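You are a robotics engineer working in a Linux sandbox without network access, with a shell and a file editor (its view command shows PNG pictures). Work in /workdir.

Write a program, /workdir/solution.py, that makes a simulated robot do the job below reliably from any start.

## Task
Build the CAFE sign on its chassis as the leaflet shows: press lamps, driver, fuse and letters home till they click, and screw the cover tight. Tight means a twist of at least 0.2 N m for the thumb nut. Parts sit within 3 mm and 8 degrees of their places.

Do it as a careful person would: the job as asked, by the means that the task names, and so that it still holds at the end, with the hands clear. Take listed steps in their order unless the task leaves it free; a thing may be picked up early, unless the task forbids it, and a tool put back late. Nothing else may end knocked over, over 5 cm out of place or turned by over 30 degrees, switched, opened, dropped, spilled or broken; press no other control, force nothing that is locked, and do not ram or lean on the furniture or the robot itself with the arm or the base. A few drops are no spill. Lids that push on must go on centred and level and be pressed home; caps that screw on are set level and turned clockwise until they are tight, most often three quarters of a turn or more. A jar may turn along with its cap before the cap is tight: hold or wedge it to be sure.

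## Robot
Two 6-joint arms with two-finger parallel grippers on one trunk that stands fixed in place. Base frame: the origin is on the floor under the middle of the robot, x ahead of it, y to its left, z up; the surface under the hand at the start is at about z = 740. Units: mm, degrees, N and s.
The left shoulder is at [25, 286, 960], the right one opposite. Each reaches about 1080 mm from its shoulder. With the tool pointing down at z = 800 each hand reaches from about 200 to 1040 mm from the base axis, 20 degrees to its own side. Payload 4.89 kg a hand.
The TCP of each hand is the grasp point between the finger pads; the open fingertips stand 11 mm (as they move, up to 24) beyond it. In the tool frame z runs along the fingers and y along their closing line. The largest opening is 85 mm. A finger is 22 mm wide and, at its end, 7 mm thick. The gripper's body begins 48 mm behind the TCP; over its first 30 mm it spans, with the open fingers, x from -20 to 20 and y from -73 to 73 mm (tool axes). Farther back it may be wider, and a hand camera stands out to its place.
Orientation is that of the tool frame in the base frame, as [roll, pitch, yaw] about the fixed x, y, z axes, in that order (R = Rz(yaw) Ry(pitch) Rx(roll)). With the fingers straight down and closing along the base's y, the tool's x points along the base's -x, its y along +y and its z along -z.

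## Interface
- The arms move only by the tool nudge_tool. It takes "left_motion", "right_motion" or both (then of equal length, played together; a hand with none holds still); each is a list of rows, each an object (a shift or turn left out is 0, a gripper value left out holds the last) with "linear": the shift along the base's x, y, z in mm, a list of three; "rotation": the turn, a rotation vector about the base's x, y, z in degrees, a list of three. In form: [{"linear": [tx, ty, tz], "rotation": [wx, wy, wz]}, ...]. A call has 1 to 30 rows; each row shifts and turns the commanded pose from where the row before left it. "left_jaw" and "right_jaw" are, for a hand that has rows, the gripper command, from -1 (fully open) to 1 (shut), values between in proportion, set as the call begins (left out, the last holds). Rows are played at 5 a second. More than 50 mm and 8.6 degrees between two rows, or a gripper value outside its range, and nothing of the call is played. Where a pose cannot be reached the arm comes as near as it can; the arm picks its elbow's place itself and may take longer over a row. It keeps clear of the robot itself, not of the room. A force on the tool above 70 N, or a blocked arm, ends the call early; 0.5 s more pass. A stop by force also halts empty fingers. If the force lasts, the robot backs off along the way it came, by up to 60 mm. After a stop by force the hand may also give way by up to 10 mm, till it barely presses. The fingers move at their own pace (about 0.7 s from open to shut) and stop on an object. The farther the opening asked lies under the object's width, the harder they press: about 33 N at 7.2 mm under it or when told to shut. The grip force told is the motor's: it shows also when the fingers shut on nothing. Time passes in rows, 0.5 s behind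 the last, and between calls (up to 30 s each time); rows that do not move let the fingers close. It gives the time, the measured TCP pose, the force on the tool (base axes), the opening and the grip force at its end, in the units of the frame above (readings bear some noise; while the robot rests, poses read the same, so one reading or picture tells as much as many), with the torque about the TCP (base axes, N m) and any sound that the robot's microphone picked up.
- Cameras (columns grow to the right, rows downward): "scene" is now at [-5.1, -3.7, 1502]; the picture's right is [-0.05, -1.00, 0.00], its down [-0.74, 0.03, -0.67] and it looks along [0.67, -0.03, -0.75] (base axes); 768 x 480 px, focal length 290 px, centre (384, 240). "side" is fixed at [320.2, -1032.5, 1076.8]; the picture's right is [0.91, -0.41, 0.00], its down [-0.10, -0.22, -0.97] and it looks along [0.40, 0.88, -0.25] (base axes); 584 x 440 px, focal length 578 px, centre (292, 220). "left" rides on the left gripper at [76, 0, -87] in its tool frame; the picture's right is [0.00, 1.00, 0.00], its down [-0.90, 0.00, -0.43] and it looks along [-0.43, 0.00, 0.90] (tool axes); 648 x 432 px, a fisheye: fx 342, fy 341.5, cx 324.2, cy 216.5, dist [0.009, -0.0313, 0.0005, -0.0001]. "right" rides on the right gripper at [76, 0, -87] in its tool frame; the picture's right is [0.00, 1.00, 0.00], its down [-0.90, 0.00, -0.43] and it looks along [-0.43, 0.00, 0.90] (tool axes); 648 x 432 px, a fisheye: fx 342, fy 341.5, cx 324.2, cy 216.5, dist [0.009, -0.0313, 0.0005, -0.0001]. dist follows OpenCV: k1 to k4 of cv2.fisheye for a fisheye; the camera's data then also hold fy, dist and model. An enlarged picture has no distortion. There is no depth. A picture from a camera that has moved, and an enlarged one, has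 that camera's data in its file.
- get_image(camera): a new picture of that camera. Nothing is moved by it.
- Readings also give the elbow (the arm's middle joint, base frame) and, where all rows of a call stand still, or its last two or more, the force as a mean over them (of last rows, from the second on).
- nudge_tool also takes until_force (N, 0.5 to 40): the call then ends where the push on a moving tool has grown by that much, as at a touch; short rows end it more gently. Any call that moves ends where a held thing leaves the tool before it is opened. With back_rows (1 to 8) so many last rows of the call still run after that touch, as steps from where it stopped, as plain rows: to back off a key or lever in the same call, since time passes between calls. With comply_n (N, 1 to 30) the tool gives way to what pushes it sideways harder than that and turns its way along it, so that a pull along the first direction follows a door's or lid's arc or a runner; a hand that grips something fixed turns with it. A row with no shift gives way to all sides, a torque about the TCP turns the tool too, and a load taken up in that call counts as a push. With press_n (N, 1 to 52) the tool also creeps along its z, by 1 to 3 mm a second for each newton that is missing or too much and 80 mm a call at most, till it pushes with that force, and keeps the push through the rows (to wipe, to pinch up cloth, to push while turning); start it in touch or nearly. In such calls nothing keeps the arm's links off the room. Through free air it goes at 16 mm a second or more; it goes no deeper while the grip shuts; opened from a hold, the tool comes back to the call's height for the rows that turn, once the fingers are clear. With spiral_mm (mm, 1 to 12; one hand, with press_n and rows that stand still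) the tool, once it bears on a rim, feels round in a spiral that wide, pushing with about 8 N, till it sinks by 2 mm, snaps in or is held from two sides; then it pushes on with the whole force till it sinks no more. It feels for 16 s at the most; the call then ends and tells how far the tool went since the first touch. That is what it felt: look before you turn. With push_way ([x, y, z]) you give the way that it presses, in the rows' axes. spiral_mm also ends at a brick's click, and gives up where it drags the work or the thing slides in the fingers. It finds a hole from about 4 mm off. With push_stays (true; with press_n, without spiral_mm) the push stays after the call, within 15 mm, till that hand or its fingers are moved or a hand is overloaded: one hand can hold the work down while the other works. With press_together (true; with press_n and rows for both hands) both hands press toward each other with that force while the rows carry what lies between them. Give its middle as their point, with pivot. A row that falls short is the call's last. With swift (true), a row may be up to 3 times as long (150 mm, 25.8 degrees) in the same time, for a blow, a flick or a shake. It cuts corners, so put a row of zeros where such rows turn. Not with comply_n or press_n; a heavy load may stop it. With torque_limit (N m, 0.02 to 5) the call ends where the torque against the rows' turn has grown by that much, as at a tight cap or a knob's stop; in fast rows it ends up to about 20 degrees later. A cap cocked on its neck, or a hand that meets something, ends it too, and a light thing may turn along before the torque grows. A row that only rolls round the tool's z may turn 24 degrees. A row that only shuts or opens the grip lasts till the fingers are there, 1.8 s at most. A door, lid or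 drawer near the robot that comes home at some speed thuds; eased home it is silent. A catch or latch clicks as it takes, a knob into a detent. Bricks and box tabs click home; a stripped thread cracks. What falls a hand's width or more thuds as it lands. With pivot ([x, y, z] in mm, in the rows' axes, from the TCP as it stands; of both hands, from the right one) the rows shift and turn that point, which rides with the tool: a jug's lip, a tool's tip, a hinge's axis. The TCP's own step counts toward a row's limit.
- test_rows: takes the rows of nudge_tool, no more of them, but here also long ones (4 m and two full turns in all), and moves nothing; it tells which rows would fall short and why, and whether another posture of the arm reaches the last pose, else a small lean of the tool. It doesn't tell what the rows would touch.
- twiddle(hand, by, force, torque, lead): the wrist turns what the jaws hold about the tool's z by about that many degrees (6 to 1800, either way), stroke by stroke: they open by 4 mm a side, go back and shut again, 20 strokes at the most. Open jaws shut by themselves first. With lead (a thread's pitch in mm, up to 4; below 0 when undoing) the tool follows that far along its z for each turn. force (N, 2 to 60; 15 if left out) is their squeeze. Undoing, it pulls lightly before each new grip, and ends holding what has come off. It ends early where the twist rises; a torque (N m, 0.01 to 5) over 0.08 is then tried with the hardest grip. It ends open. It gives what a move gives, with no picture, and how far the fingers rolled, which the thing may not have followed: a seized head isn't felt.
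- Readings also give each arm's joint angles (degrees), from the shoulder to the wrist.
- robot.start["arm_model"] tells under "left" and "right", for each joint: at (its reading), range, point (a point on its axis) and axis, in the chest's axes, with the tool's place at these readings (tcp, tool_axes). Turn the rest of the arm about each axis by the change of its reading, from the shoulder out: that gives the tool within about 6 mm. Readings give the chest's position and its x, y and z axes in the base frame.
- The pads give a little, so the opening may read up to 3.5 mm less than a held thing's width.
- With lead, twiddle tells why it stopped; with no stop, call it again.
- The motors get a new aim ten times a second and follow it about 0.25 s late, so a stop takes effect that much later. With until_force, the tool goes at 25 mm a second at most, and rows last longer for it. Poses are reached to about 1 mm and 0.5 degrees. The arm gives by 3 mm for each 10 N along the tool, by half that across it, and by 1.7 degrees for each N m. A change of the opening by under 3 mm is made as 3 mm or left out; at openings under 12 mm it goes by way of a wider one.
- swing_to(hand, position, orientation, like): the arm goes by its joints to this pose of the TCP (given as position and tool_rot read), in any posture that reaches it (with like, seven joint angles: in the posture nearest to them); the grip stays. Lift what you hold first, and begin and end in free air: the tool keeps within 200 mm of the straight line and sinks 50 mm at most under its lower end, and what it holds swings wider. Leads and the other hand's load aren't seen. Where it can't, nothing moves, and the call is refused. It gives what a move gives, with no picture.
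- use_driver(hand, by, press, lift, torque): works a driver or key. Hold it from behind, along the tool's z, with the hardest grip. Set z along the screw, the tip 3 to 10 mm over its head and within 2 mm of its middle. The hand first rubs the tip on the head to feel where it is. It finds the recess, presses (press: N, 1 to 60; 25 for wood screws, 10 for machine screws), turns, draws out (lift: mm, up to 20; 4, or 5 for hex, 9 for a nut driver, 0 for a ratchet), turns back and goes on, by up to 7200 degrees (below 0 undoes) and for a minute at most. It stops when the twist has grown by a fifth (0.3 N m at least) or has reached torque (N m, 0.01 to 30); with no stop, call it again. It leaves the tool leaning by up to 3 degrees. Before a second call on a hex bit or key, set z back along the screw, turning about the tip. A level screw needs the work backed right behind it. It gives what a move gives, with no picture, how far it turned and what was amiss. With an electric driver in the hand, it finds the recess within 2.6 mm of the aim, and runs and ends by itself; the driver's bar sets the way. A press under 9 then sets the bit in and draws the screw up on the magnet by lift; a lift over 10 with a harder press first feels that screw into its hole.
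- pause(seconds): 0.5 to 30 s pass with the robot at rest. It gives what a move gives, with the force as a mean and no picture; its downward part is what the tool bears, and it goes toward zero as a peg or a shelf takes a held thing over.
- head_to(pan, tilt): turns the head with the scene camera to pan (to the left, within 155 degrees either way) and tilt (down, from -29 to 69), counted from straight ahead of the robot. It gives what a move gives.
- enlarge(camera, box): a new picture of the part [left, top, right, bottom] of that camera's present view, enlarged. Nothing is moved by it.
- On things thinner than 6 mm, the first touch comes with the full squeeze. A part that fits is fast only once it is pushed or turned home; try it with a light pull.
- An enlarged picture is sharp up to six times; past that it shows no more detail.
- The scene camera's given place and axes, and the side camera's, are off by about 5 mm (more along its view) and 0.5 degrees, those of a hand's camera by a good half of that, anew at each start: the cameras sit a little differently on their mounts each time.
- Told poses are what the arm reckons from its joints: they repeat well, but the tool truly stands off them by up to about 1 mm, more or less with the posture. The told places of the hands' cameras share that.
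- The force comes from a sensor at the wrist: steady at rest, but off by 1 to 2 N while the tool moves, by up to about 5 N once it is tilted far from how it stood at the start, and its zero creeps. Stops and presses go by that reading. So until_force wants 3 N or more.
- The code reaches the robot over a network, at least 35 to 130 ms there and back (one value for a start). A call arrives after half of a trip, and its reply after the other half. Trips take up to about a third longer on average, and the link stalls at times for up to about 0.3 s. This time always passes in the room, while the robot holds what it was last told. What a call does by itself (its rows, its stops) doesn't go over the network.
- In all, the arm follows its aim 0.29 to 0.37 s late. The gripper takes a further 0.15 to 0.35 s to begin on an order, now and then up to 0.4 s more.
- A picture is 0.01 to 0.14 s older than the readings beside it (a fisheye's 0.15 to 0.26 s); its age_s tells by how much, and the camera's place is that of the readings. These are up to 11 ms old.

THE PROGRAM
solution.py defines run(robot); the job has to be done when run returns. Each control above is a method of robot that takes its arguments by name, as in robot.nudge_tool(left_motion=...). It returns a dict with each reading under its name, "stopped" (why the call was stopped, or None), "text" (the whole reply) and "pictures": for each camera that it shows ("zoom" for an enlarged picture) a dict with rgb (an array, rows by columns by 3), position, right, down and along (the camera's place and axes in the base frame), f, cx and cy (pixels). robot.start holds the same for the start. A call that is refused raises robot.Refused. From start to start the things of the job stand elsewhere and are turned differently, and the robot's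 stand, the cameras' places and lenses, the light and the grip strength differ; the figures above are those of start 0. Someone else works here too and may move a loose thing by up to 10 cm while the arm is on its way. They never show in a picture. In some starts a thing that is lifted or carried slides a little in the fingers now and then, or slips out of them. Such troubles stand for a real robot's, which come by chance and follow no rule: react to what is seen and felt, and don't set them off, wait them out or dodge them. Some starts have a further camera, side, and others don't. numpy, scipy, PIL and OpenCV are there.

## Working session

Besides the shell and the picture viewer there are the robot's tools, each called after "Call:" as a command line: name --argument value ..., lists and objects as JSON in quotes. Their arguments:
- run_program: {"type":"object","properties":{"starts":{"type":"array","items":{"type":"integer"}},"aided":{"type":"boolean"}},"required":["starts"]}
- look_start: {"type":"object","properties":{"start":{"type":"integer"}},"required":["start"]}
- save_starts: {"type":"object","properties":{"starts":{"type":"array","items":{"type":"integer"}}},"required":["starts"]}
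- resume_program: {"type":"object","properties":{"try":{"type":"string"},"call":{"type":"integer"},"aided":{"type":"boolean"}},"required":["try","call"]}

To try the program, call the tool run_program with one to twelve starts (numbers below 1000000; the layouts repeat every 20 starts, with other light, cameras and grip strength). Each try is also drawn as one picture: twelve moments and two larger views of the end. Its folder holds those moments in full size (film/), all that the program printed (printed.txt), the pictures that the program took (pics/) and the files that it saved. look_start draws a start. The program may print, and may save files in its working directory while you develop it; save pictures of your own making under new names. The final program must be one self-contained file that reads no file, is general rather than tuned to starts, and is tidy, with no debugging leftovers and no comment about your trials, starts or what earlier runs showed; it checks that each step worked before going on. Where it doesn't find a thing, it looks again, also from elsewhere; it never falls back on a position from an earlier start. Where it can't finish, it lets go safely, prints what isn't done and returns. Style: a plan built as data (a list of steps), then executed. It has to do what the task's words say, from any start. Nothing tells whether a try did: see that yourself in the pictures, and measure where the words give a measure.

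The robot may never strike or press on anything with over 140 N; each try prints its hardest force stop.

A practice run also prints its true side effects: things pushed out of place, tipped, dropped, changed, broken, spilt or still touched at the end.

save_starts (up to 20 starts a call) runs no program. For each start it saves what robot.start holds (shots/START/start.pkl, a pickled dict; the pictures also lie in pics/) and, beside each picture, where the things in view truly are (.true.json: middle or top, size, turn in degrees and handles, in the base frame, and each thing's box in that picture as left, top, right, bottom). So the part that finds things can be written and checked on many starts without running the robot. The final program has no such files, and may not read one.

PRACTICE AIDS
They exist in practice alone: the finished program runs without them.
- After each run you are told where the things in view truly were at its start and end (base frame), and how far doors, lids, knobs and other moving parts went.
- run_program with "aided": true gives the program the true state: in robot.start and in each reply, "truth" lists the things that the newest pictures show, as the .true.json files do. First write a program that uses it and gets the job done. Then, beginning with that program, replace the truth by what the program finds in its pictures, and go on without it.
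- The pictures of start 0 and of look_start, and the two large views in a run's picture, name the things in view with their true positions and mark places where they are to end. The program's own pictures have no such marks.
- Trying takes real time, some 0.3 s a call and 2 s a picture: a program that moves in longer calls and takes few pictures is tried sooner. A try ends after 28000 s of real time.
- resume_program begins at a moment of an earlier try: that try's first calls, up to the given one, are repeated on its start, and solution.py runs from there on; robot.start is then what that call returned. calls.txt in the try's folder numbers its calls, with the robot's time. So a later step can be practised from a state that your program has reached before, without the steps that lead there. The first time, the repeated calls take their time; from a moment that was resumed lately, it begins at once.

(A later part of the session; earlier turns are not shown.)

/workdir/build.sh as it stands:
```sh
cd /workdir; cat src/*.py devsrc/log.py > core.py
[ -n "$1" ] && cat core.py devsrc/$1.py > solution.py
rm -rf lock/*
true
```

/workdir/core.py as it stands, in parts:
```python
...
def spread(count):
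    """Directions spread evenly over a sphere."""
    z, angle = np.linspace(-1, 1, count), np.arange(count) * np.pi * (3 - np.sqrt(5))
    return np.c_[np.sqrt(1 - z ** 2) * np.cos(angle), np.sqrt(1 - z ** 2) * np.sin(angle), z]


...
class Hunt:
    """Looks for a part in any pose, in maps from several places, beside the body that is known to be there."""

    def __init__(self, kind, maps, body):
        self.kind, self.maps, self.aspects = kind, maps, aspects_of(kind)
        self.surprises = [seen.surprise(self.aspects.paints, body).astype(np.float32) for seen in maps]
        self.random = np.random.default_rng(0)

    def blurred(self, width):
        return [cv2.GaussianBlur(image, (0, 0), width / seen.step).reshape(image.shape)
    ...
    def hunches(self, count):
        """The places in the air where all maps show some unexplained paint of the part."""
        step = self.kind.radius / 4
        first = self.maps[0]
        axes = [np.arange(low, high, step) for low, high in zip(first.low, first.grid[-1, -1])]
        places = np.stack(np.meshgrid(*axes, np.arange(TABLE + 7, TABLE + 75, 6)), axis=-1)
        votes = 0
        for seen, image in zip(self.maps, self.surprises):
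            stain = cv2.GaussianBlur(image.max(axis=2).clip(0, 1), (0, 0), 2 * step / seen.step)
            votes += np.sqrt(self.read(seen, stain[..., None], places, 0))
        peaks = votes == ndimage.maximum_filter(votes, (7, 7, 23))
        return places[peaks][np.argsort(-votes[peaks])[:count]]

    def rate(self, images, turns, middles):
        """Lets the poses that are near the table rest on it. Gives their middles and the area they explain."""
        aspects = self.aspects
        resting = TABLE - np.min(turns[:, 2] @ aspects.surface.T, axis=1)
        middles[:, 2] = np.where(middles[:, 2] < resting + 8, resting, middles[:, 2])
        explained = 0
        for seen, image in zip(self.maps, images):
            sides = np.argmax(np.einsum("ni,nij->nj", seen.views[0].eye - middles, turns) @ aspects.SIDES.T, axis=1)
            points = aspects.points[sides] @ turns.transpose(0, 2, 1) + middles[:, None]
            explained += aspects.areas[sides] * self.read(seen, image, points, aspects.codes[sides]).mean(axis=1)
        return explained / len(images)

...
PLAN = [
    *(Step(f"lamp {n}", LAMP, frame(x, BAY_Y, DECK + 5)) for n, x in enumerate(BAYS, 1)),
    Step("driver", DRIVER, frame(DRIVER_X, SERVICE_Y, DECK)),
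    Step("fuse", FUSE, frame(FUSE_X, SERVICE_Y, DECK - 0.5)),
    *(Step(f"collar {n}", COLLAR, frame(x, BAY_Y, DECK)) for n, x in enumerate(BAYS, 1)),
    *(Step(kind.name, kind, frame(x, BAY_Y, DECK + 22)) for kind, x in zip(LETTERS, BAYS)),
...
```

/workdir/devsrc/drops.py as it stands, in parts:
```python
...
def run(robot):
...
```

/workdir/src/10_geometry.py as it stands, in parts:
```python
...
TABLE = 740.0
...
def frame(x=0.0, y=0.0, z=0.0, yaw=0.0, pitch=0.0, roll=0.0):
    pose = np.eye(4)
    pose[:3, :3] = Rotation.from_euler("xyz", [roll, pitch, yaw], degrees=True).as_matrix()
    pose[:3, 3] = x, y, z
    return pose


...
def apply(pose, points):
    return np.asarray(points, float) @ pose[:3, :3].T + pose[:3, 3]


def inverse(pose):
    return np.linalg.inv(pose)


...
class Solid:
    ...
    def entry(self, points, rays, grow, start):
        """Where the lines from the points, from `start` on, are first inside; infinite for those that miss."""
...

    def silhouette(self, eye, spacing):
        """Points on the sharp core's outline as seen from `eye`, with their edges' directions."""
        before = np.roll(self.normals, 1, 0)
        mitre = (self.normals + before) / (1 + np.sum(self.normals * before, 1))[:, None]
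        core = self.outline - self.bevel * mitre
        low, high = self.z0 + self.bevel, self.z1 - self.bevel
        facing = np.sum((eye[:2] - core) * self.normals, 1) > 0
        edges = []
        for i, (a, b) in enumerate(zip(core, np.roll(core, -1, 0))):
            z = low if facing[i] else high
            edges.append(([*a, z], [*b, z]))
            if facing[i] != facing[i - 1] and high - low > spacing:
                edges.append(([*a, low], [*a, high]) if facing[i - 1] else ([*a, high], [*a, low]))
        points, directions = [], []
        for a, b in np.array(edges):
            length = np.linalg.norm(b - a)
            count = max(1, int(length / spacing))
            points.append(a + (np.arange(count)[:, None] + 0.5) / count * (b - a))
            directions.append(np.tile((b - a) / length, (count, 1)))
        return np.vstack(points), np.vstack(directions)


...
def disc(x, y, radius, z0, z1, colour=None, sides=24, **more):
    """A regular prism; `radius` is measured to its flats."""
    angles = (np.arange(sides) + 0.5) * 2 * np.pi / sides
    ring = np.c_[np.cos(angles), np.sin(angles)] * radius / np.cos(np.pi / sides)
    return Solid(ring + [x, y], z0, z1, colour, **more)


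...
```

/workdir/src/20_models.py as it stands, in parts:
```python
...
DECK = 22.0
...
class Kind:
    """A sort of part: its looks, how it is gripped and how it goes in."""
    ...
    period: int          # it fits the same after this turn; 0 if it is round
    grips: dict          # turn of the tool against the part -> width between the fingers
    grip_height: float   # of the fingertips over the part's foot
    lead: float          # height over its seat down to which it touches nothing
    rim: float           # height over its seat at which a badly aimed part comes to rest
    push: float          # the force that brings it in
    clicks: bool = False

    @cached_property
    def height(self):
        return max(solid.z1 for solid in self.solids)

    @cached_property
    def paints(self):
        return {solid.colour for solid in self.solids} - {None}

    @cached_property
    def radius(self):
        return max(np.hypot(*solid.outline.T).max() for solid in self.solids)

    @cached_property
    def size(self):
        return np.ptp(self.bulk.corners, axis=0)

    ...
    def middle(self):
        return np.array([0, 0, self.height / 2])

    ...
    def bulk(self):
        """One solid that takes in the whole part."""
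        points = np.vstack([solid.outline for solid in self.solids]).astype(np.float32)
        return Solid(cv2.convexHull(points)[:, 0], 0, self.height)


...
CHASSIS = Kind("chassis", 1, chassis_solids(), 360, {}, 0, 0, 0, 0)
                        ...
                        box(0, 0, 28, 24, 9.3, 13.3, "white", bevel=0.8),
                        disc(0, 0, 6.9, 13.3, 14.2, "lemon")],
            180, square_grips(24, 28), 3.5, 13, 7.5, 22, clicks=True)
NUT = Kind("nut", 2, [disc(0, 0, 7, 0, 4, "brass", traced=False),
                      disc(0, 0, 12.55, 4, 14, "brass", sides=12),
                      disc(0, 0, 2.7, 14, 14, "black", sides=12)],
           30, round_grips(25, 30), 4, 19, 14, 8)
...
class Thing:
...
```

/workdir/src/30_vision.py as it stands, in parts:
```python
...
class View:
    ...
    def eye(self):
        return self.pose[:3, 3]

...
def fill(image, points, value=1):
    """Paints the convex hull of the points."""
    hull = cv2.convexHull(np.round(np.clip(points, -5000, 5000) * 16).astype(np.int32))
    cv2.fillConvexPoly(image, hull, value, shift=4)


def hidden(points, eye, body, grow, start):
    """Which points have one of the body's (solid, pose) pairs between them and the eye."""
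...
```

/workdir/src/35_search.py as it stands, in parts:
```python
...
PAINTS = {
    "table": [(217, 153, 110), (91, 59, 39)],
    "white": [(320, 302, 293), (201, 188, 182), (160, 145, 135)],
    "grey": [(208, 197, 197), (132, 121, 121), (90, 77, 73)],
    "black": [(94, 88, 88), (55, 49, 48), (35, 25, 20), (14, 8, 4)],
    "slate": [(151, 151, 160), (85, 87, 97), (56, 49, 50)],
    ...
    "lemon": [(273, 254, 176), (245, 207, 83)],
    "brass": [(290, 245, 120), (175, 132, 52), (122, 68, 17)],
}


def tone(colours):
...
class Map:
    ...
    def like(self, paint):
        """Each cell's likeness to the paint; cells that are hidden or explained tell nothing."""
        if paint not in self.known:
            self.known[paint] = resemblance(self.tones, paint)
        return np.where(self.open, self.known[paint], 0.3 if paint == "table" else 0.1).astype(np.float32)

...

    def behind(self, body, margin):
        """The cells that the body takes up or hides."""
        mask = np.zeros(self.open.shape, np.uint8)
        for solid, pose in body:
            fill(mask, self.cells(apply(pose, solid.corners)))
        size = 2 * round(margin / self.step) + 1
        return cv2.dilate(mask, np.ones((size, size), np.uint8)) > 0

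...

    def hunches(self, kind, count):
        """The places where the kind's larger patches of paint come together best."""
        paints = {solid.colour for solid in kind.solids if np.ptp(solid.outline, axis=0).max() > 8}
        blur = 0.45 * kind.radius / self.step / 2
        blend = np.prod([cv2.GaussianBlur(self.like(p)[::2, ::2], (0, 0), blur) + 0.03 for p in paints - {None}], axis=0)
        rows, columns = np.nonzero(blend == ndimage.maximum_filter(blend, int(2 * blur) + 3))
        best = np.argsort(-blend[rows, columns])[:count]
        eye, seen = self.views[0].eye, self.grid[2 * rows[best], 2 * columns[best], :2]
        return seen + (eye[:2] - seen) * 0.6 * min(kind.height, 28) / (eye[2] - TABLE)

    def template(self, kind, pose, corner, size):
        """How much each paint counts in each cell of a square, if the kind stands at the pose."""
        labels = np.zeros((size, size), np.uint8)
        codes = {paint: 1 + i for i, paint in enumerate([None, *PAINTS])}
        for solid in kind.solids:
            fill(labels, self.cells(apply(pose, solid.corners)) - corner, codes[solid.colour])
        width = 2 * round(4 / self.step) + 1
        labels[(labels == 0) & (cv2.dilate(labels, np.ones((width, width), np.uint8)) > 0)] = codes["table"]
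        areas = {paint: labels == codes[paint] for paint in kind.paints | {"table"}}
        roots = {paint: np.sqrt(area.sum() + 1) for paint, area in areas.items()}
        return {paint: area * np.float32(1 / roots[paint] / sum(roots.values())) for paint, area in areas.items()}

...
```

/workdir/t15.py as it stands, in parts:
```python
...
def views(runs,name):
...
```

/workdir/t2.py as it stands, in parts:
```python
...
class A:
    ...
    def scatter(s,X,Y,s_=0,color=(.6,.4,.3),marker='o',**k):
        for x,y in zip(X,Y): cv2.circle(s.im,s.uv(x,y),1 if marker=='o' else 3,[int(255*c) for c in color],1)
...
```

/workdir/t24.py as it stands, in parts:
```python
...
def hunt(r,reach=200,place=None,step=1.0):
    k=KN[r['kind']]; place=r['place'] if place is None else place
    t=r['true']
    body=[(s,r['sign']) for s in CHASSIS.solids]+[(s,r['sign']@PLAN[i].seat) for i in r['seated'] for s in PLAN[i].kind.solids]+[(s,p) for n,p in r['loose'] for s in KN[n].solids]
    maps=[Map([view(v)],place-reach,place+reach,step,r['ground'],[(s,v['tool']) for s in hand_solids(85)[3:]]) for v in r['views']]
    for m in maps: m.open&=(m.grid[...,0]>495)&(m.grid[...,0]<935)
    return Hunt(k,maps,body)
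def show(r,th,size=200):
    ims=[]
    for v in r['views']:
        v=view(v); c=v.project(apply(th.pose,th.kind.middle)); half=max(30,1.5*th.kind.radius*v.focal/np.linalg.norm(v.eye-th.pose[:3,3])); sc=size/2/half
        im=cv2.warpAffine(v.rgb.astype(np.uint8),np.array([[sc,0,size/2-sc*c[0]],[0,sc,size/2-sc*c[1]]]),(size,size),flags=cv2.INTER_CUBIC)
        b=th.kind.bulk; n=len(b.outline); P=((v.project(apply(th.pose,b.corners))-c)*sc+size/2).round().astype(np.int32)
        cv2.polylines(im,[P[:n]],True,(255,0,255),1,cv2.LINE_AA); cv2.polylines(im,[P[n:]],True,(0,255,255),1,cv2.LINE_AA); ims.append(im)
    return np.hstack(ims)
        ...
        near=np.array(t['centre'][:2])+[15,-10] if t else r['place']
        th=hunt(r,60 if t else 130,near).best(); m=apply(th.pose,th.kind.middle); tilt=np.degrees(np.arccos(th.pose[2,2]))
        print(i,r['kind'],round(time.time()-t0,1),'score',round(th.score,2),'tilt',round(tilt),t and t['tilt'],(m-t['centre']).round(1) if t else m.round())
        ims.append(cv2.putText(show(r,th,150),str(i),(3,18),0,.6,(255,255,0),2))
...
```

View /workdir/v/a.png

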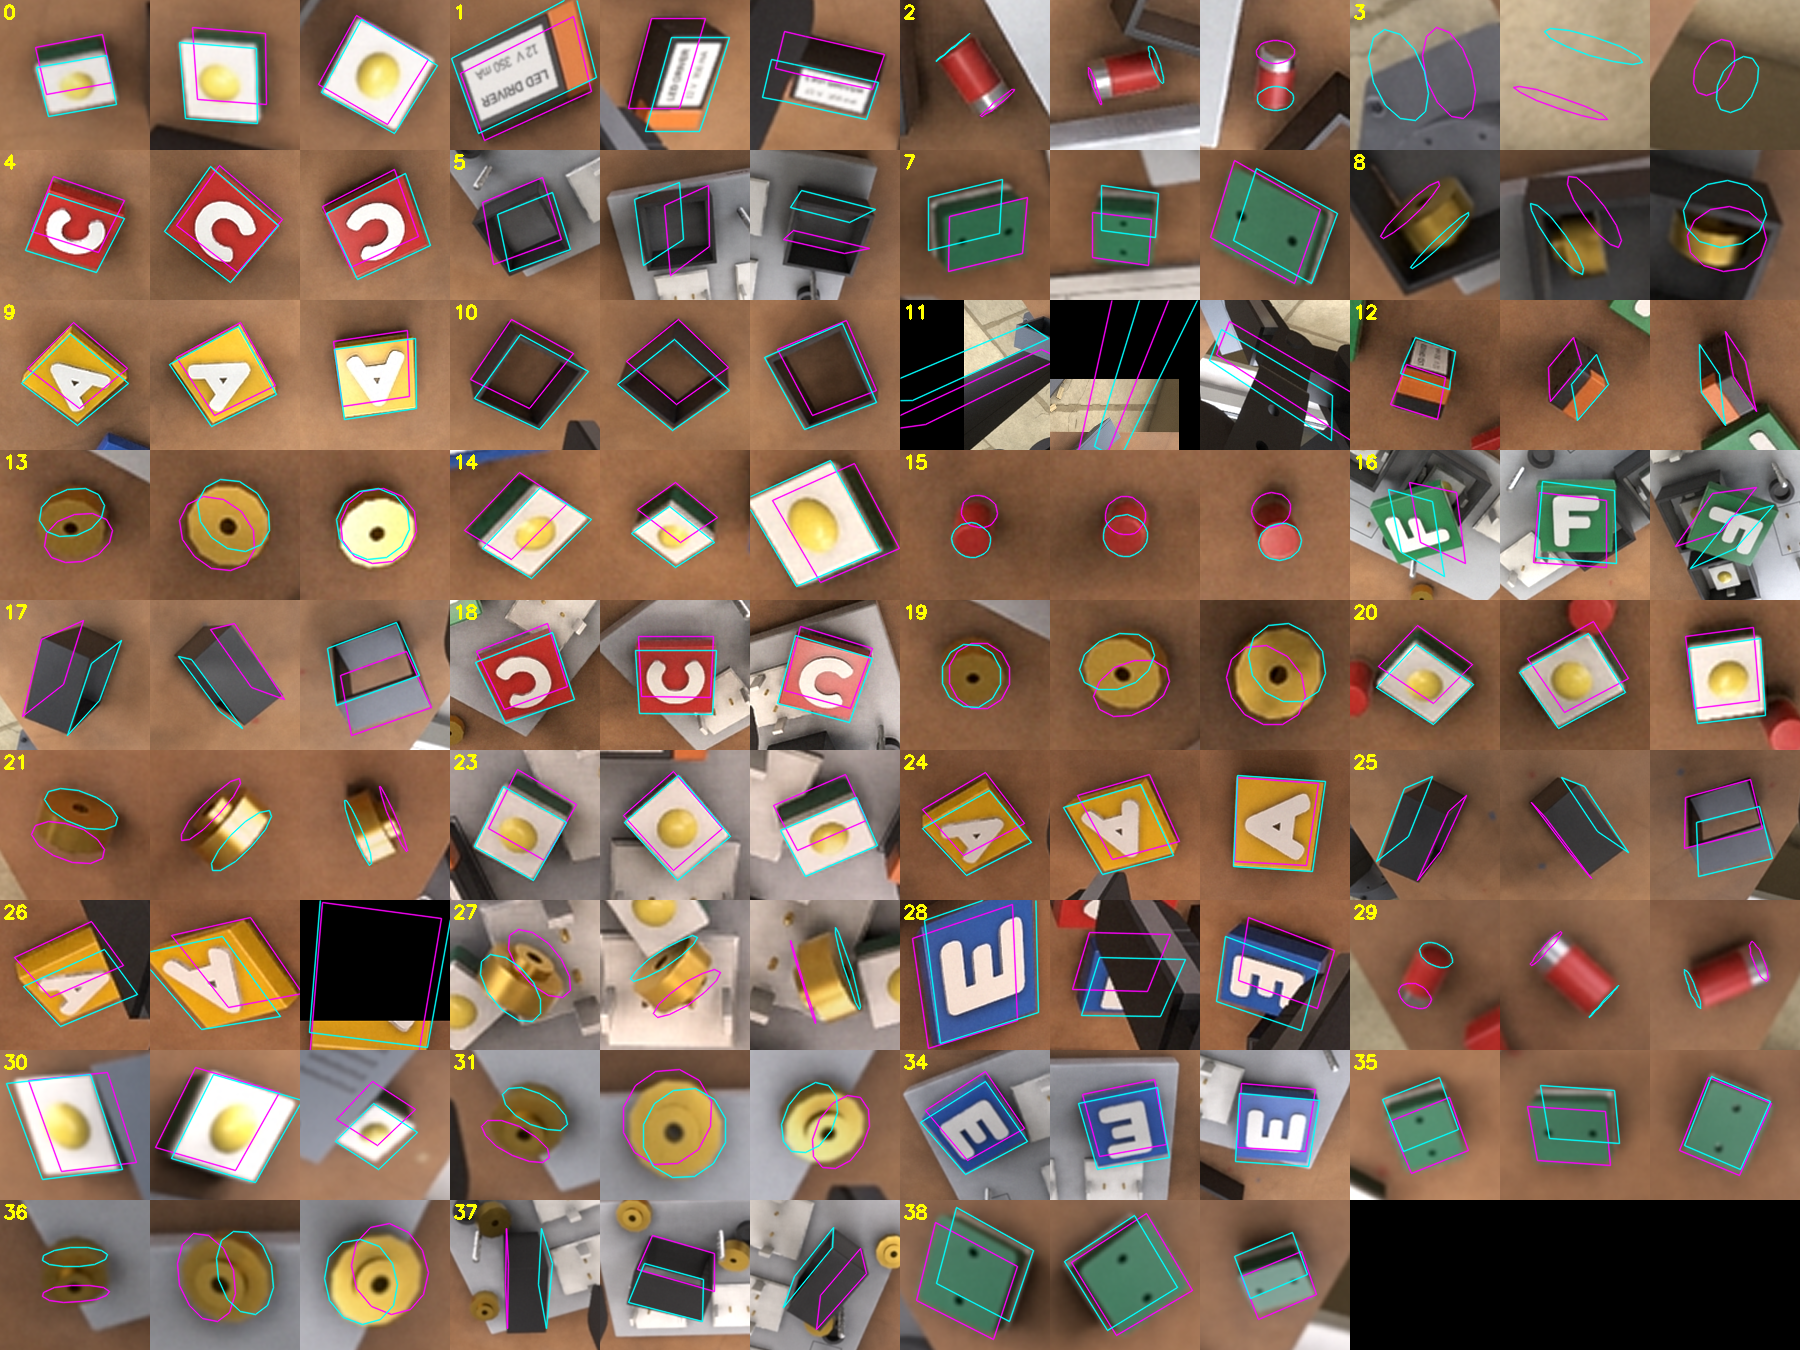

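```bash
cd /workdir; python3 - <<'E'
p='src/35_search.py'; s=open(p).read()
old=s[s.index('    def behind('):s.index('    def hunches(')]
new='''    def widened(self, mask, margin):
        size = 2 * round(margin / self.step) + 1
        return cv2.dilate(mask.astype(np.uint8), np.ones((size, size), np.uint8)) > 0

    def painted(self, body):
        """The code of the paint that the body shows in each cell; 0 where it is not."""
        labels = np.zeros(self.open.shape, np.uint8)
        for solid, pose in sorted(body, key=lambda pair: pair[1][2, 3] + pair[0].z1):
            fill(labels, self.cells(apply(pose, solid.corners)), CODES[solid.colour])
        return labels

    def explain(self, body):
        """Takes the body out of the search."""
        self.open &= ~self.widened(self.painted(body), 3.0)

    def surprise(self, paints, body):
        """For each paint, how much better it suits each cell than the table or the body does."""
        labels = self.painted(body)
        known = np.max([self.like("table")] + [self.like(paint) * self.widened(labels == CODES[paint], 2.0)
                                               for paint in PAINTS if CODES[paint] in labels], axis=0)
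        known = np.maximum(known, self.like("grey") * (labels == CODES["white"]))
        return np.dstack([((self.like(paint) if paint else 0.5) - known) * self.open for paint in paints])

    def contrast(self):
        """How clear an edge is in each cell, for each of eight directions in which it may run."""
        down, right = np.gradient(self.tones, self.step, axis=(0, 1))
        slopes = np.dstack([np.abs(down * np.cos(a) - right * np.sin(a)).max(axis=2) for a in np.arange(8) * np.pi / 8])
        across = np.maximum(slopes - np.roll(slopes, 4, axis=2), 0)
        return across / (across + 0.6) * ~self.widened(~self.open, 2.0)[..., None]

'''
s=s.replace(old,new)
s=s.replace('''        codes = {paint: 1 + i for i, paint in enumerate([None, *PAINTS])}
''','').replace('codes[solid.colour])\n        width','CODES[solid.colour])\n        width')
s=s.replace('''        width = 2 * round(4 / self.step) + 1
        labels[(labels == 0) & (cv2.dilate(labels, np.ones((width, width), np.uint8)) > 0)] = codes["table"]
        areas = {paint: labels == codes[paint] for''','''        labels[(labels == 0) & self.widened(labels, 4.0)] = CODES["table"]
        areas = {paint: labels == CODES[paint] for''')
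s=s.replace('''    "brass": [(290, 245, 120), (175, 132, 52), (122, 68, 17)],
}
''','''    "brass": [(290, 245, 120), (175, 132, 52), (122, 68, 17)],
}
CODES = {paint: code for code, paint in enumerate([None, *PAINTS], 1)}
''')
open(p,'w').write(s)
p='src/10_geometry.py'; s=open(p).read()
s=s.replace('''    def silhouette(''','''    def edges(self):
        """Both ends of each edge that is not just a facet's."""
        caps = self.corners.reshape(2, -1, 3)
        around = np.stack([caps, np.roll(caps, -1, axis=1)], axis=2).reshape(-1, 2, 3)
        return np.vstack([around, caps.swapaxes(0, 1)]) if len(self.outline) == 4 else around

    def silhouette(''')
open(p,'w').write(s)
E
cat > src/37_fallen.py <<'E'
# ---------------------------------------------------------------- parts that have fallen

def spread(count):
    """Directions spread evenly over a sphere."""
    z, angle = np.linspace(-1, 1, count), np.arange(count) * np.pi * (3 - np.sqrt(5))
    return np.c_[np.sqrt(1 - z ** 2) * np.cos(angle), np.sqrt(1 - z ** 2) * np.sin(angle), z]


class Aspects:
    """What shows of a kind from each side: points on its faces and on its edges, counted from its middle."""
    SIDES = spread(500)

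    def __init__(self, kind):
        self.kind, self.paints = kind, sorted({solid.colour for solid in kind.solids}, key=str)
        self.scatter = stats.qmc.Halton(2, seed=0).random(700)
        self.points, self.codes, self.areas = (np.array(column) for column in zip(*map(self.faces, self.SIDES)))
        self.surface = self.points[::5].reshape(-1, 3)[::7]
        ends = np.vstack([solid.edges() for solid in kind.solids])
        runs = ends[:, 1] - ends[:, 0]
        lengths = np.cumsum(np.linalg.norm(runs, axis=1))
        owners = np.searchsorted(lengths, self.scatter[:, 0] * lengths[-1])
        points = ends[owners, 0] + self.scatter[:, 1:] * runs[owners]
        body = [(solid, np.eye(4)) for solid in kind.solids]
        shown = [np.resize(np.nonzero(~hidden(points, 1e4 * side, body, -0.1, 0.0))[0], 100) for side in self.SIDES]
        self.rims, self.runs = points[shown] - kind.middle, runs[owners][shown]

    def faces(self, side):
        """Points that show from that side, with their paints' numbers, and the area of the whole."""
        kind, across = self.kind, np.linalg.svd([side])[2][1:]
        extent = np.ptp(kind.bulk.corners @ across.T, axis=0)
        starts = (self.scatter - 0.5) * extent @ across
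        depths = np.array([solid.entry(starts + kind.middle, -side[None], 0.01 * (1 + index), -np.inf)
                           for index, solid in enumerate(kind.solids)])
        hits = np.nonzero(depths.min(axis=0) < np.inf)[0]
        some = np.resize(hits, 140)
        codes = [self.paints.index(kind.solids[index].colour) for index in depths[:, some].argmin(axis=0)]
        return starts[some] - depths[:, some].min(axis=0)[:, None] * side, codes, np.prod(extent) * len(hits) / len(starts)


aspects_of = cache(Aspects)
EDGE=1.5


class Hunt:
    """Looks for a part in any pose, in maps from several places, beside the body that is known to be there."""

    def __init__(self, kind, maps, body):
        self.kind, self.maps, self.aspects = kind, maps, aspects_of(kind)
        self.clues = [np.dstack([seen.contrast(), seen.surprise(self.aspects.paints, body)]).astype(np.float32) for seen in maps]

    @staticmethod
    def read(image, cells, layers):
        columns, rows = np.moveaxis(np.rint(cells).astype(int), -1, 0)
        inside = (rows >= 0) & (rows < image.shape[0]) & (columns >= 0) & (columns < image.shape[1])
        return image[rows * inside, columns * inside, layers] * inside

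    def hunches(self, count):
        """The places in the air where all maps show some unexplained paint of the part."""
        step = self.kind.radius / 4
        first = self.maps[0]
        axes = [np.arange(low, high, step) for low, high in zip(first.low, first.grid[-1, -1])]
        places = np.stack(np.meshgrid(*axes, np.arange(TABLE + 7, TABLE + 75, 6)), axis=-1)
        votes = 0
        for seen, clues in zip(self.maps, self.clues):
            stain = cv2.GaussianBlur(clues[..., 8:].max(axis=2).clip(0, 1), (0, 0), 2 * step / seen.step)
            votes += np.sqrt(self.read(stain[..., None], seen.cells(places), 0))
        peaks = votes == ndimage.maximum_filter(votes, (7, 7, 23))
        return places[peaks][np.argsort(-votes[peaks])[:count]]

    def rate(self, turns, middles, blur):
        """For each pose, the share of the part's size that it explains, and how well its edges show."""
        aspects, paint, edge = self.aspects, 0, 0
        for seen, clues in zip(self.maps, self.clues):
            image = cv2.GaussianBlur(clues, (0, 0), blur / seen.step)
            sides = np.argmax(np.einsum("ni,nij->nj", seen.views[0].eye - middles, turns) @ aspects.SIDES.T, axis=1)
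            points, rims, runs = (array[sides] @ turns.swapaxes(1, 2) for array in (aspects.points, aspects.rims, aspects.runs))
            paint += aspects.areas[sides] * self.read(image, seen.cells(points + middles[:, None]), 8 + aspects.codes[sides]).mean(axis=1)
            cells = seen.cells(rims + middles[:, None])
            along = seen.cells(rims + middles[:, None] + 0.01 * runs) - cells
            edge += self.read(image, cells, np.rint(np.arctan2(along[..., 1], along[..., 0]) * 8 / np.pi).astype(int) % 8).mean(axis=1)
        return paint / aspects.areas.mean() / len(self.maps), edge / len(self.maps)

    def best(self):
        """The likeliest pose, found by trying many and varying the better ones."""
        radius, random = self.kind.radius, np.random.default_rng(0)
        middles = np.repeat(self.hunches(4), 1500, axis=0)
        turns = Rotation.random(len(middles), random).as_matrix()
        for share, keep, tries in zip(np.geomspace(0.3, 0.03, 14), np.geomspace(200, 8, 14).astype(int), [1] + [30] * 13):
            turns, middles = np.repeat(turns, tries, axis=0), np.repeat(middles, tries, axis=0)
            doubt = share * random.random((len(turns), 1))
            turns = Rotation.from_rotvec(1.5 * doubt * random.normal(size=middles.shape)).as_matrix() @ turns
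            middles = middles + radius * doubt * random.normal(size=middles.shape)
            resting = TABLE - np.min(turns[:, 2] @ self.aspects.surface.T, axis=1)
            middles[:, 2] = np.where(middles[:, 2] < resting + 8, resting, middles[:, 2])
            paint, edge = self.rate(turns, middles, 0.5 + share * radius / 4)
            scores = paint + EDGE * edge
            winners = np.arange(0, len(scores), tries) + scores.reshape(-1, tries).argmax(axis=1)
            winners = winners[np.argsort(-scores[winners])[:keep]]
            turns, middles = turns[winners], middles[winners]
        pose = frame(*middles[0] - turns[0] @ self.kind.middle)
        pose[:3, :3] = turns[0]
        self.parts = paint[winners[0]], edge[winners[0]]  #dbg
        return Thing(self.kind, pose, paint[winners[0]])


E
sed -i "s/th=hunt(r,60 if t else 130,near).best()/H=hunt(r,KN[r['kind']].radius+70 if t else 130,near); th=H.best()/; s/'score',round(th.score,2)/'score',np.round(H.parts,2)/" t24.py
sh build.sh; python3 t24.py
```

```text
0 lamp 4.8 score [0.88 0.59] tilt 5 0 [ 1.6 -0.1  0.1]
1 driver 4.5 score [0.65 0.4 ] tilt 3 0 [ 1.9 -0.3  1.1]
2 fuse 4.3 score [0.41 0.51] tilt 88 90 [-1.3  1.3  0.4]
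3 nut 4.8 score [-0.01  0.09] tilt 120 None [524. 107. 803.]
4 letter C 5.7 score [1.   0.57] tilt 1 0 [-2.5  1.1  0.5]
5 collar 4.6 score [0.6  0.21] tilt 132 0 [-0.  -1.8 -4. ]
7 lamp 3.9 score [0.51 0.57] tilt 172 180 [ 1.3 -1.3  0.5]
8 nut 3.9 score [0.15 0.4 ] tilt 87 None [741. -35. 774.]
9 letter A 4.5 score [0.68 0.56] tilt 1 0 [-1.   0.7  0.7]
10 collar 3.9 score [0.43 0.44] tilt 1 180 [ 2.1 -0.4  0.6]
11 cover 5.4 score [0.53 0.32] tilt 97 90 [2.2 2.7 1.8]
12 driver 3.7 score [0.3  0.45] tilt 91 90 [-1.6 -0.4  0.2]
13 nut 4.0 score [0.58 0.62] tilt 5 None [757. -71. 748.]
14 lamp 4.1 score [0.91 0.61] tilt 2 0 [-1.3  0.8 -0.3]
15 fuse 3.6 score [0.48 0.59] tilt 5 0 [-1.8 -0.2  1.1]
16 letter F 4.3 score [0.66 0.54] tilt 2 0 [ 0.5 -0.1  0.9]
17 collar 3.1 score [0.71 0.46] tilt 90 90 [0.1 0.3 0.3]
18 letter C 3.3 score [0.68 0.55] tilt 3 5 [-1.3  0.   0.2]
19 nut 3.9 score [0.71 0.54] tilt 3 None [757. -70. 747.]
20 lamp 3.9 score [0.86 0.61] tilt 1 0 [-1.   0.3 -0.5]
21 nut 3.8 score [0.28 0.48] tilt 89 None [ 532. -314.  753.]
23 lamp 4.0 score [0.13 0.56] tilt 10 11 [ 1.4 -1.  -0.9]
24 letter A 3.2 score [0.85 0.57] tilt 1 0 [ 0.  -1.5  0.7]
25 collar 3.1 score [0.69 0.46] tilt 91 90 [ 0.6 -0.3  0.6]
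26 letter F 3.1 score [0.07 0.34] tilt 4 0 [-0.4 -0.8  1.5]
27 nut 3.7 score [0.27 0.47] tilt 93 None [764.  61. 779.]
28 letter E 4.5 score [0.6  0.36] tilt 2 0 [ 1.1 -2.2  0.7]
29 fuse 3.7 score [0.7  0.54] tilt 91 90 [ 2.1 -0.2  0.2]
30 lamp 3.7 score [0.62 0.48] tilt 2 0 [-1.7 -0.7 -0.4]
31 nut 4.0 score [0.6  0.55] tilt 10 None [ 706. -146.  767.]
34 letter E 3.2 score [0.48 0.5 ] tilt 3 0 [1.8 0.5 1. ]
35 lamp 3.7 score [0.57 0.6 ] tilt 171 180 [-0.1 -0.2  0.7]
36 nut 3.7 score [0.59 0.61] tilt 21 None [740. -68. 770.]
37 collar 3.2 score [0.65 0.42] tilt 91 90 [-0.   0.1 -1.1]
38 lamp 3.8 score [0.3  0.54] tilt 166 180 [-0.8 -0.4  2.3]
```

View /workdir/v/a.png

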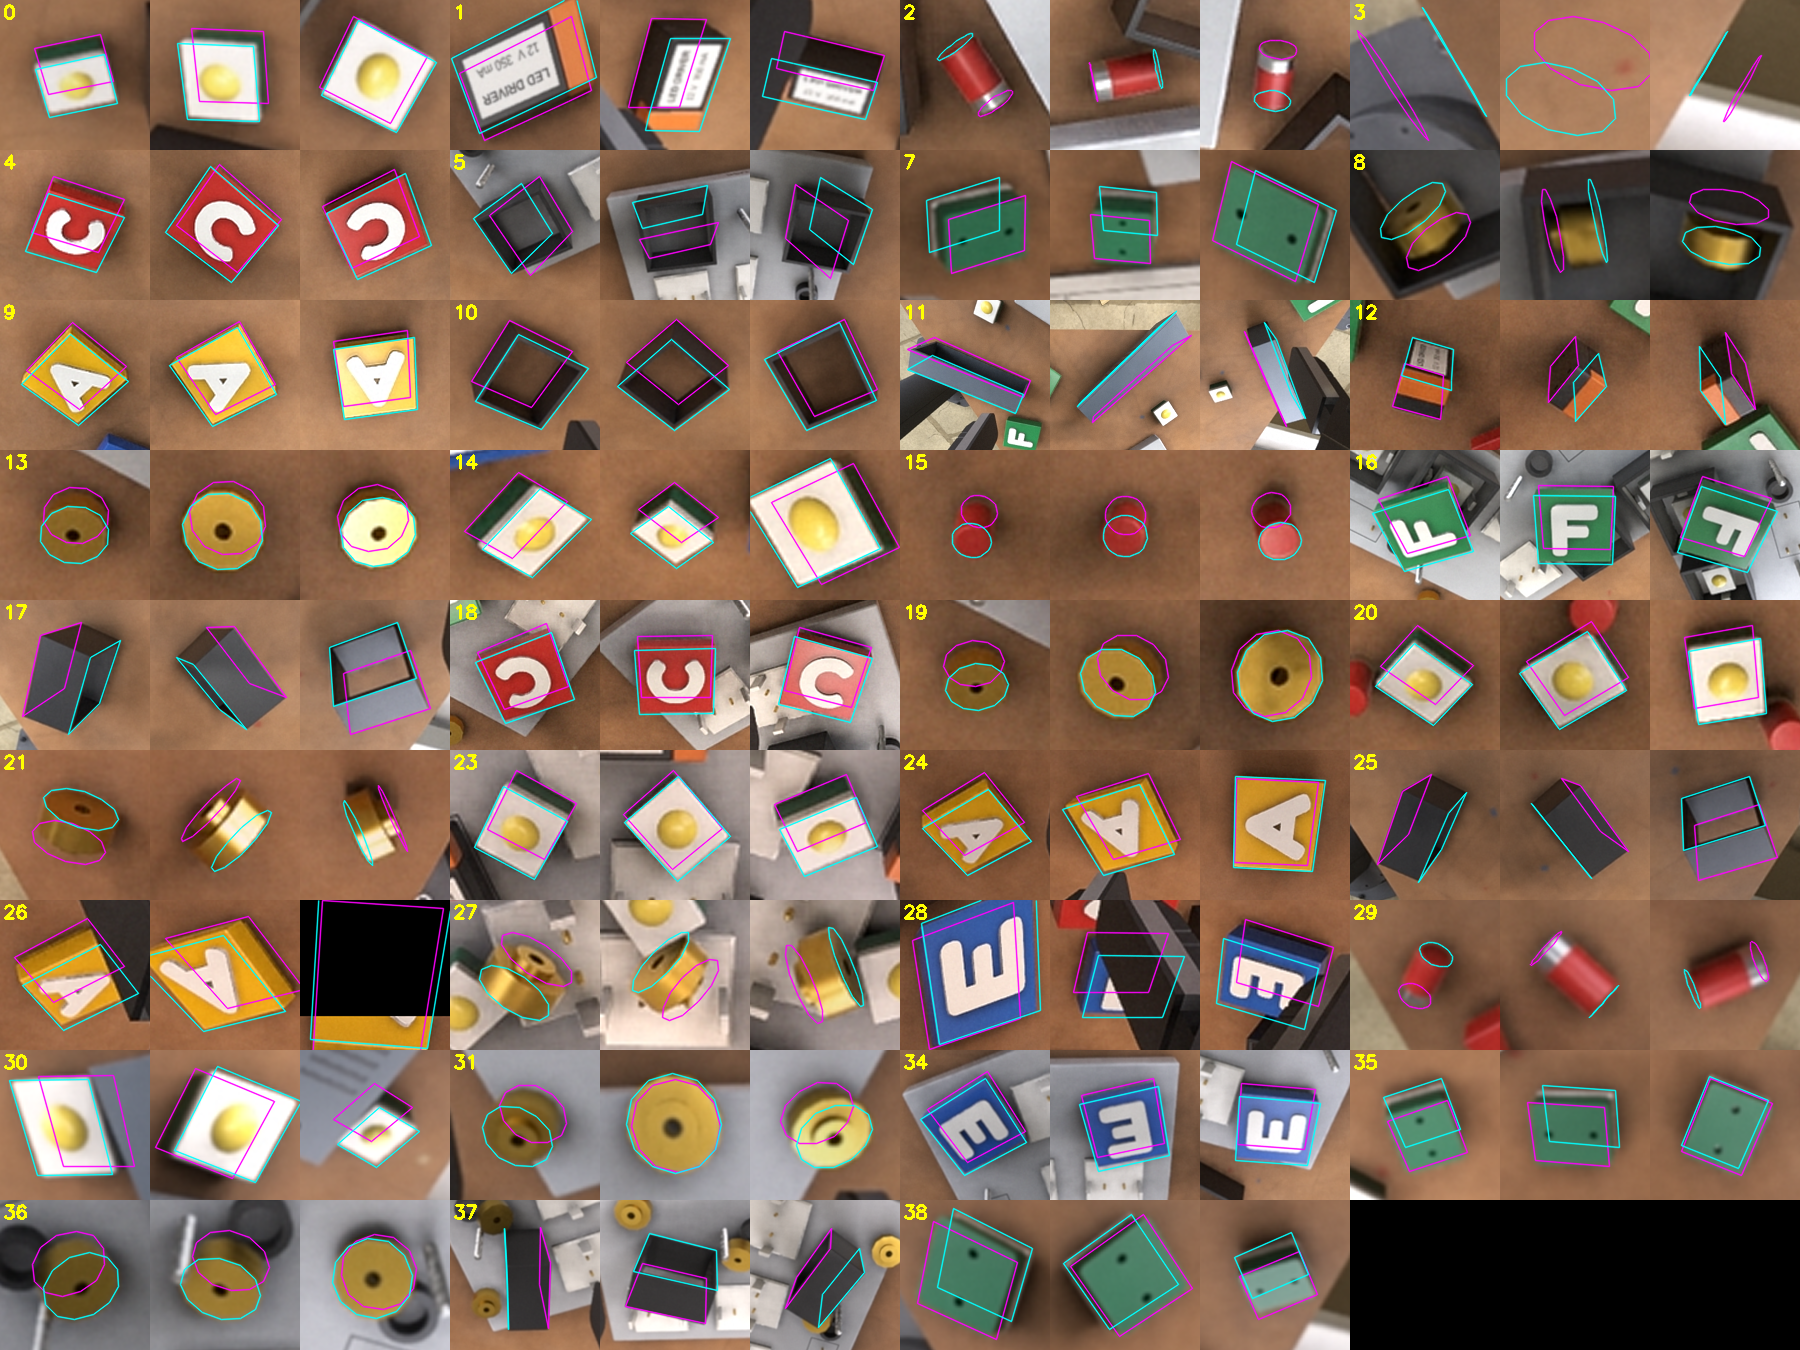

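```bash
cd /workdir; python3 - <<'E'
p='src/20_models.py'; s=open(p).read()
s=s.replace('''                        disc(0, 0, 6.9, 13.3, 14.2, "lemon")],''','''                        disc(0, 0, 6.9, 13.3, 14.2, "lemon"), disc(0, 0, 2, 14.2, 16, "lemon", sides=4, traced=False)],''')
s=s.replace('''NUT = Kind("nut", 2, [disc(0, 0, 7, 0, 4, "brass", traced=False),
                      disc(0, 0, 12.55, 4, 14, "brass", sides=12),
                      disc(0, 0, 2.7, 14, 14, "black", sides=12)],''','''NUT = Kind("nut", 2, [disc(0, 0, 2.7, -0.1, -0.1, "black", sides=12, traced=False),
                      disc(0, 0, 7, 0, 4, "brass", traced=False),
                      disc(0, 0, 12.55, 4, 14, "brass", sides=12),
                      disc(0, 0, 2.7, 14, 14, "black", sides=12)],''')
s=s.replace('''    @cached_property
    def size(self):
        return np.ptp(self.bulk.corners, axis=0)
''','''    @cached_property
    def corners(self):
        return np.vstack([solid.corners for solid in self.solids])

    @cached_property
    def size(self):
        return np.ptp(self.corners, axis=0)
''')
open(p,'w').write(s)
p='src/37_fallen.py'; s=open(p).read()
s=s.replace('''    def __init__(self, kind, maps, body):
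        self.kind, self.maps, self.aspects = kind, maps, aspects_of(kind)
''','''    def __init__(self, kind, maps, sign, things):
        self.kind, self.maps, self.sign, self.aspects = kind, maps, sign, aspects_of(kind)
        body = [pair for thing in (sign, *things) for pair in thing.body]
''')
s=s.replace('''            resting = TABLE - np.min(turns[:, 2] @ self.aspects.surface.T, axis=1)
            middles[:, 2] = np.where(middles[:, 2] < resting + 8, resting, middles[:, 2])
''','''            middles[:, 2] -= self.drop(turns, middles)
''')
s=s.replace('''    def rate(self''','''    def drop(self, turns, middles):
        """How far each pose has to sink to rest on the table or the deck; 0 if it may lie on something higher."""
        corners = (self.kind.corners - self.kind.middle) @ turns.swapaxes(1, 2) + middles[:, None]
        on_deck = np.all(np.abs(apply(inverse(self.sign.pose), corners)[..., :2]) < CHASSIS.size[:2] / 2 - 3, axis=-1)
        gaps = np.min(corners[..., 2] - TABLE - DECK * on_deck, axis=1)
        return np.where(gaps < np.where(on_deck.any(axis=1), 2, 8), gaps, 0)

    def rate(self''')
s=s.replace('''        turns = Rotation.random(len(middles), random).as_matrix()
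''','''        turns = Rotation.random(len(middles), random).as_matrix()
        spins = Rotation.from_rotvec(np.outer(random.uniform(0, 2 * np.pi, len(turns) // 2), [0, 0, 1]))
        turns[::2] = spins.as_matrix() @ random.choice(QUARTER_TURNS, len(spins))
''')
s=s.replace('''            scores = paint + EDGE * edge
''','''            lean = np.degrees(np.arccos(np.abs(turns[:, 2]).max(axis=1).clip(0, 1)))
            scores = paint + EDGE * edge + 0.1 * np.exp(-lean / 8)
''')
s=s.replace('''def spread(count):''','''QUARTER_TURNS = Rotation.create_group("O").as_matrix().round()


def spread(count):''')
open(p,'w').write(s)
p='t24.py'; s=open(p).read()
s=s.replace("return Hunt(k,maps,body)","return Hunt(k,maps,Thing(CHASSIS,r['sign']),[Thing(PLAN[i].kind,r['sign']@PLAN[i].seat) for i in r['seated']]+[Thing(KN[n],p) for n,p in r['loose']])")
open(p,'w').write(s)
E
sh build.sh; python3 t24.py
```

```text
0 lamp 5.1 score [0.87 0.55] tilt 1 0 [ 1.3 -0.3  0.2]
1 driver 4.4 score [0.62 0.4 ] tilt 0 0 [1.5 0.2 0.6]
2 fuse 4.4 score [0.41 0.5 ] tilt 90 90 [-1.2  1.1  0. ]
3 nut 5.4 score [-0.01  0.02] tilt 90 None [490. 113. 753.]
4 letter C 5.8 score [1.   0.58] tilt 2 0 [-2.4  1.6  0.9]
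5 collar 4.1 score [0.43 0.38] tilt 0 0 [ 1.2 -0.4  0.3]
7 lamp 4.1 score [0.52 0.57] tilt 180 180 [ 1.2 -1.6  0. ]
8 nut 4.3 score [0.16 0.39] tilt 90 None [741. -35. 775.]
9 letter A 4.9 score [0.68 0.56] tilt 1 0 [-1.2  0.9  0.4]
10 collar 3.5 score [0.42 0.44] tilt 1 180 [ 1.6 -0.4  0.7]
11 cover 5.8 score [0.57 0.29] tilt 90 90 [1.  0.6 0.1]
12 driver 3.7 score [0.29 0.46] tilt 90 90 [-1.7  0.1  0.1]
13 nut 4.2 score [0.57 0.62] tilt 0 None [758. -71. 747.]
14 lamp 3.8 score [0.92 0.55] tilt 0 0 [-1.4  0.9  0. ]
15 fuse 3.5 score [0.48 0.58] tilt 2 0 [-1.8 -0.1  0.8]
16 letter F 4.5 score [0.67 0.54] tilt 0 0 [ 0.2 -0.1  0.4]
17 collar 3.4 score [0.7  0.46] tilt 90 90 [0.3 0.3 0.1]
18 letter C 3.9 score [0.68 0.55] tilt 2 5 [-1.4 -0.   1. ]
19 nut 4.0 score [0.7  0.54] tilt 0 None [758. -71. 747.]
20 lamp 3.8 score [0.86 0.57] tilt 2 0 [-1.   0.3  0.6]
21 nut 4.1 score [0.28 0.47] tilt 90 None [ 532. -314.  753.]
23 lamp 3.8 score [0.14 0.52] tilt 9 11 [ 1.5 -0.7 -0.2]
24 letter A 3.5 score [0.85 0.56] tilt 2 0 [-0.2 -1.   1. ]
25 collar 3.3 score [0.7  0.46] tilt 90 90 [ 0.3 -0.1  0.2]
26 letter F 3.3 score [0.07 0.34] tilt 1 0 [-0.9 -1.4  0.7]
27 nut 4.1 score [0.27 0.46] tilt 92 None [764.  60. 779.]
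28 letter E 4.8 score [0.59 0.36] tilt 0 0 [ 1.4 -1.8  0.1]
29 fuse 3.8 score [0.69 0.54] tilt 90 90 [1.9 0.1 0. ]
30 lamp 3.6 score [0.58 0.46] tilt 1 0 [-1.3 -0.8  0.2]
31 nut 4.1 score [0.59 0.5 ] tilt 179 None [ 705. -145.  769.]
34 letter E 3.6 score [0.48 0.5 ] tilt 1 0 [1.4 0.3 0.6]
35 lamp 3.8 score [0.57 0.59] tilt 180 180 [-0.1 -0.6  0. ]
36 nut 4.2 score [0.59 0.62] tilt 22 None [740. -68. 771.]
37 collar 3.7 score [0.63 0.42] tilt 90 90 [-0.3  0.1  0.2]
38 lamp 4.1 score [0.31 0.53] tilt 180 180 [-1.3  0.   0. ]
```

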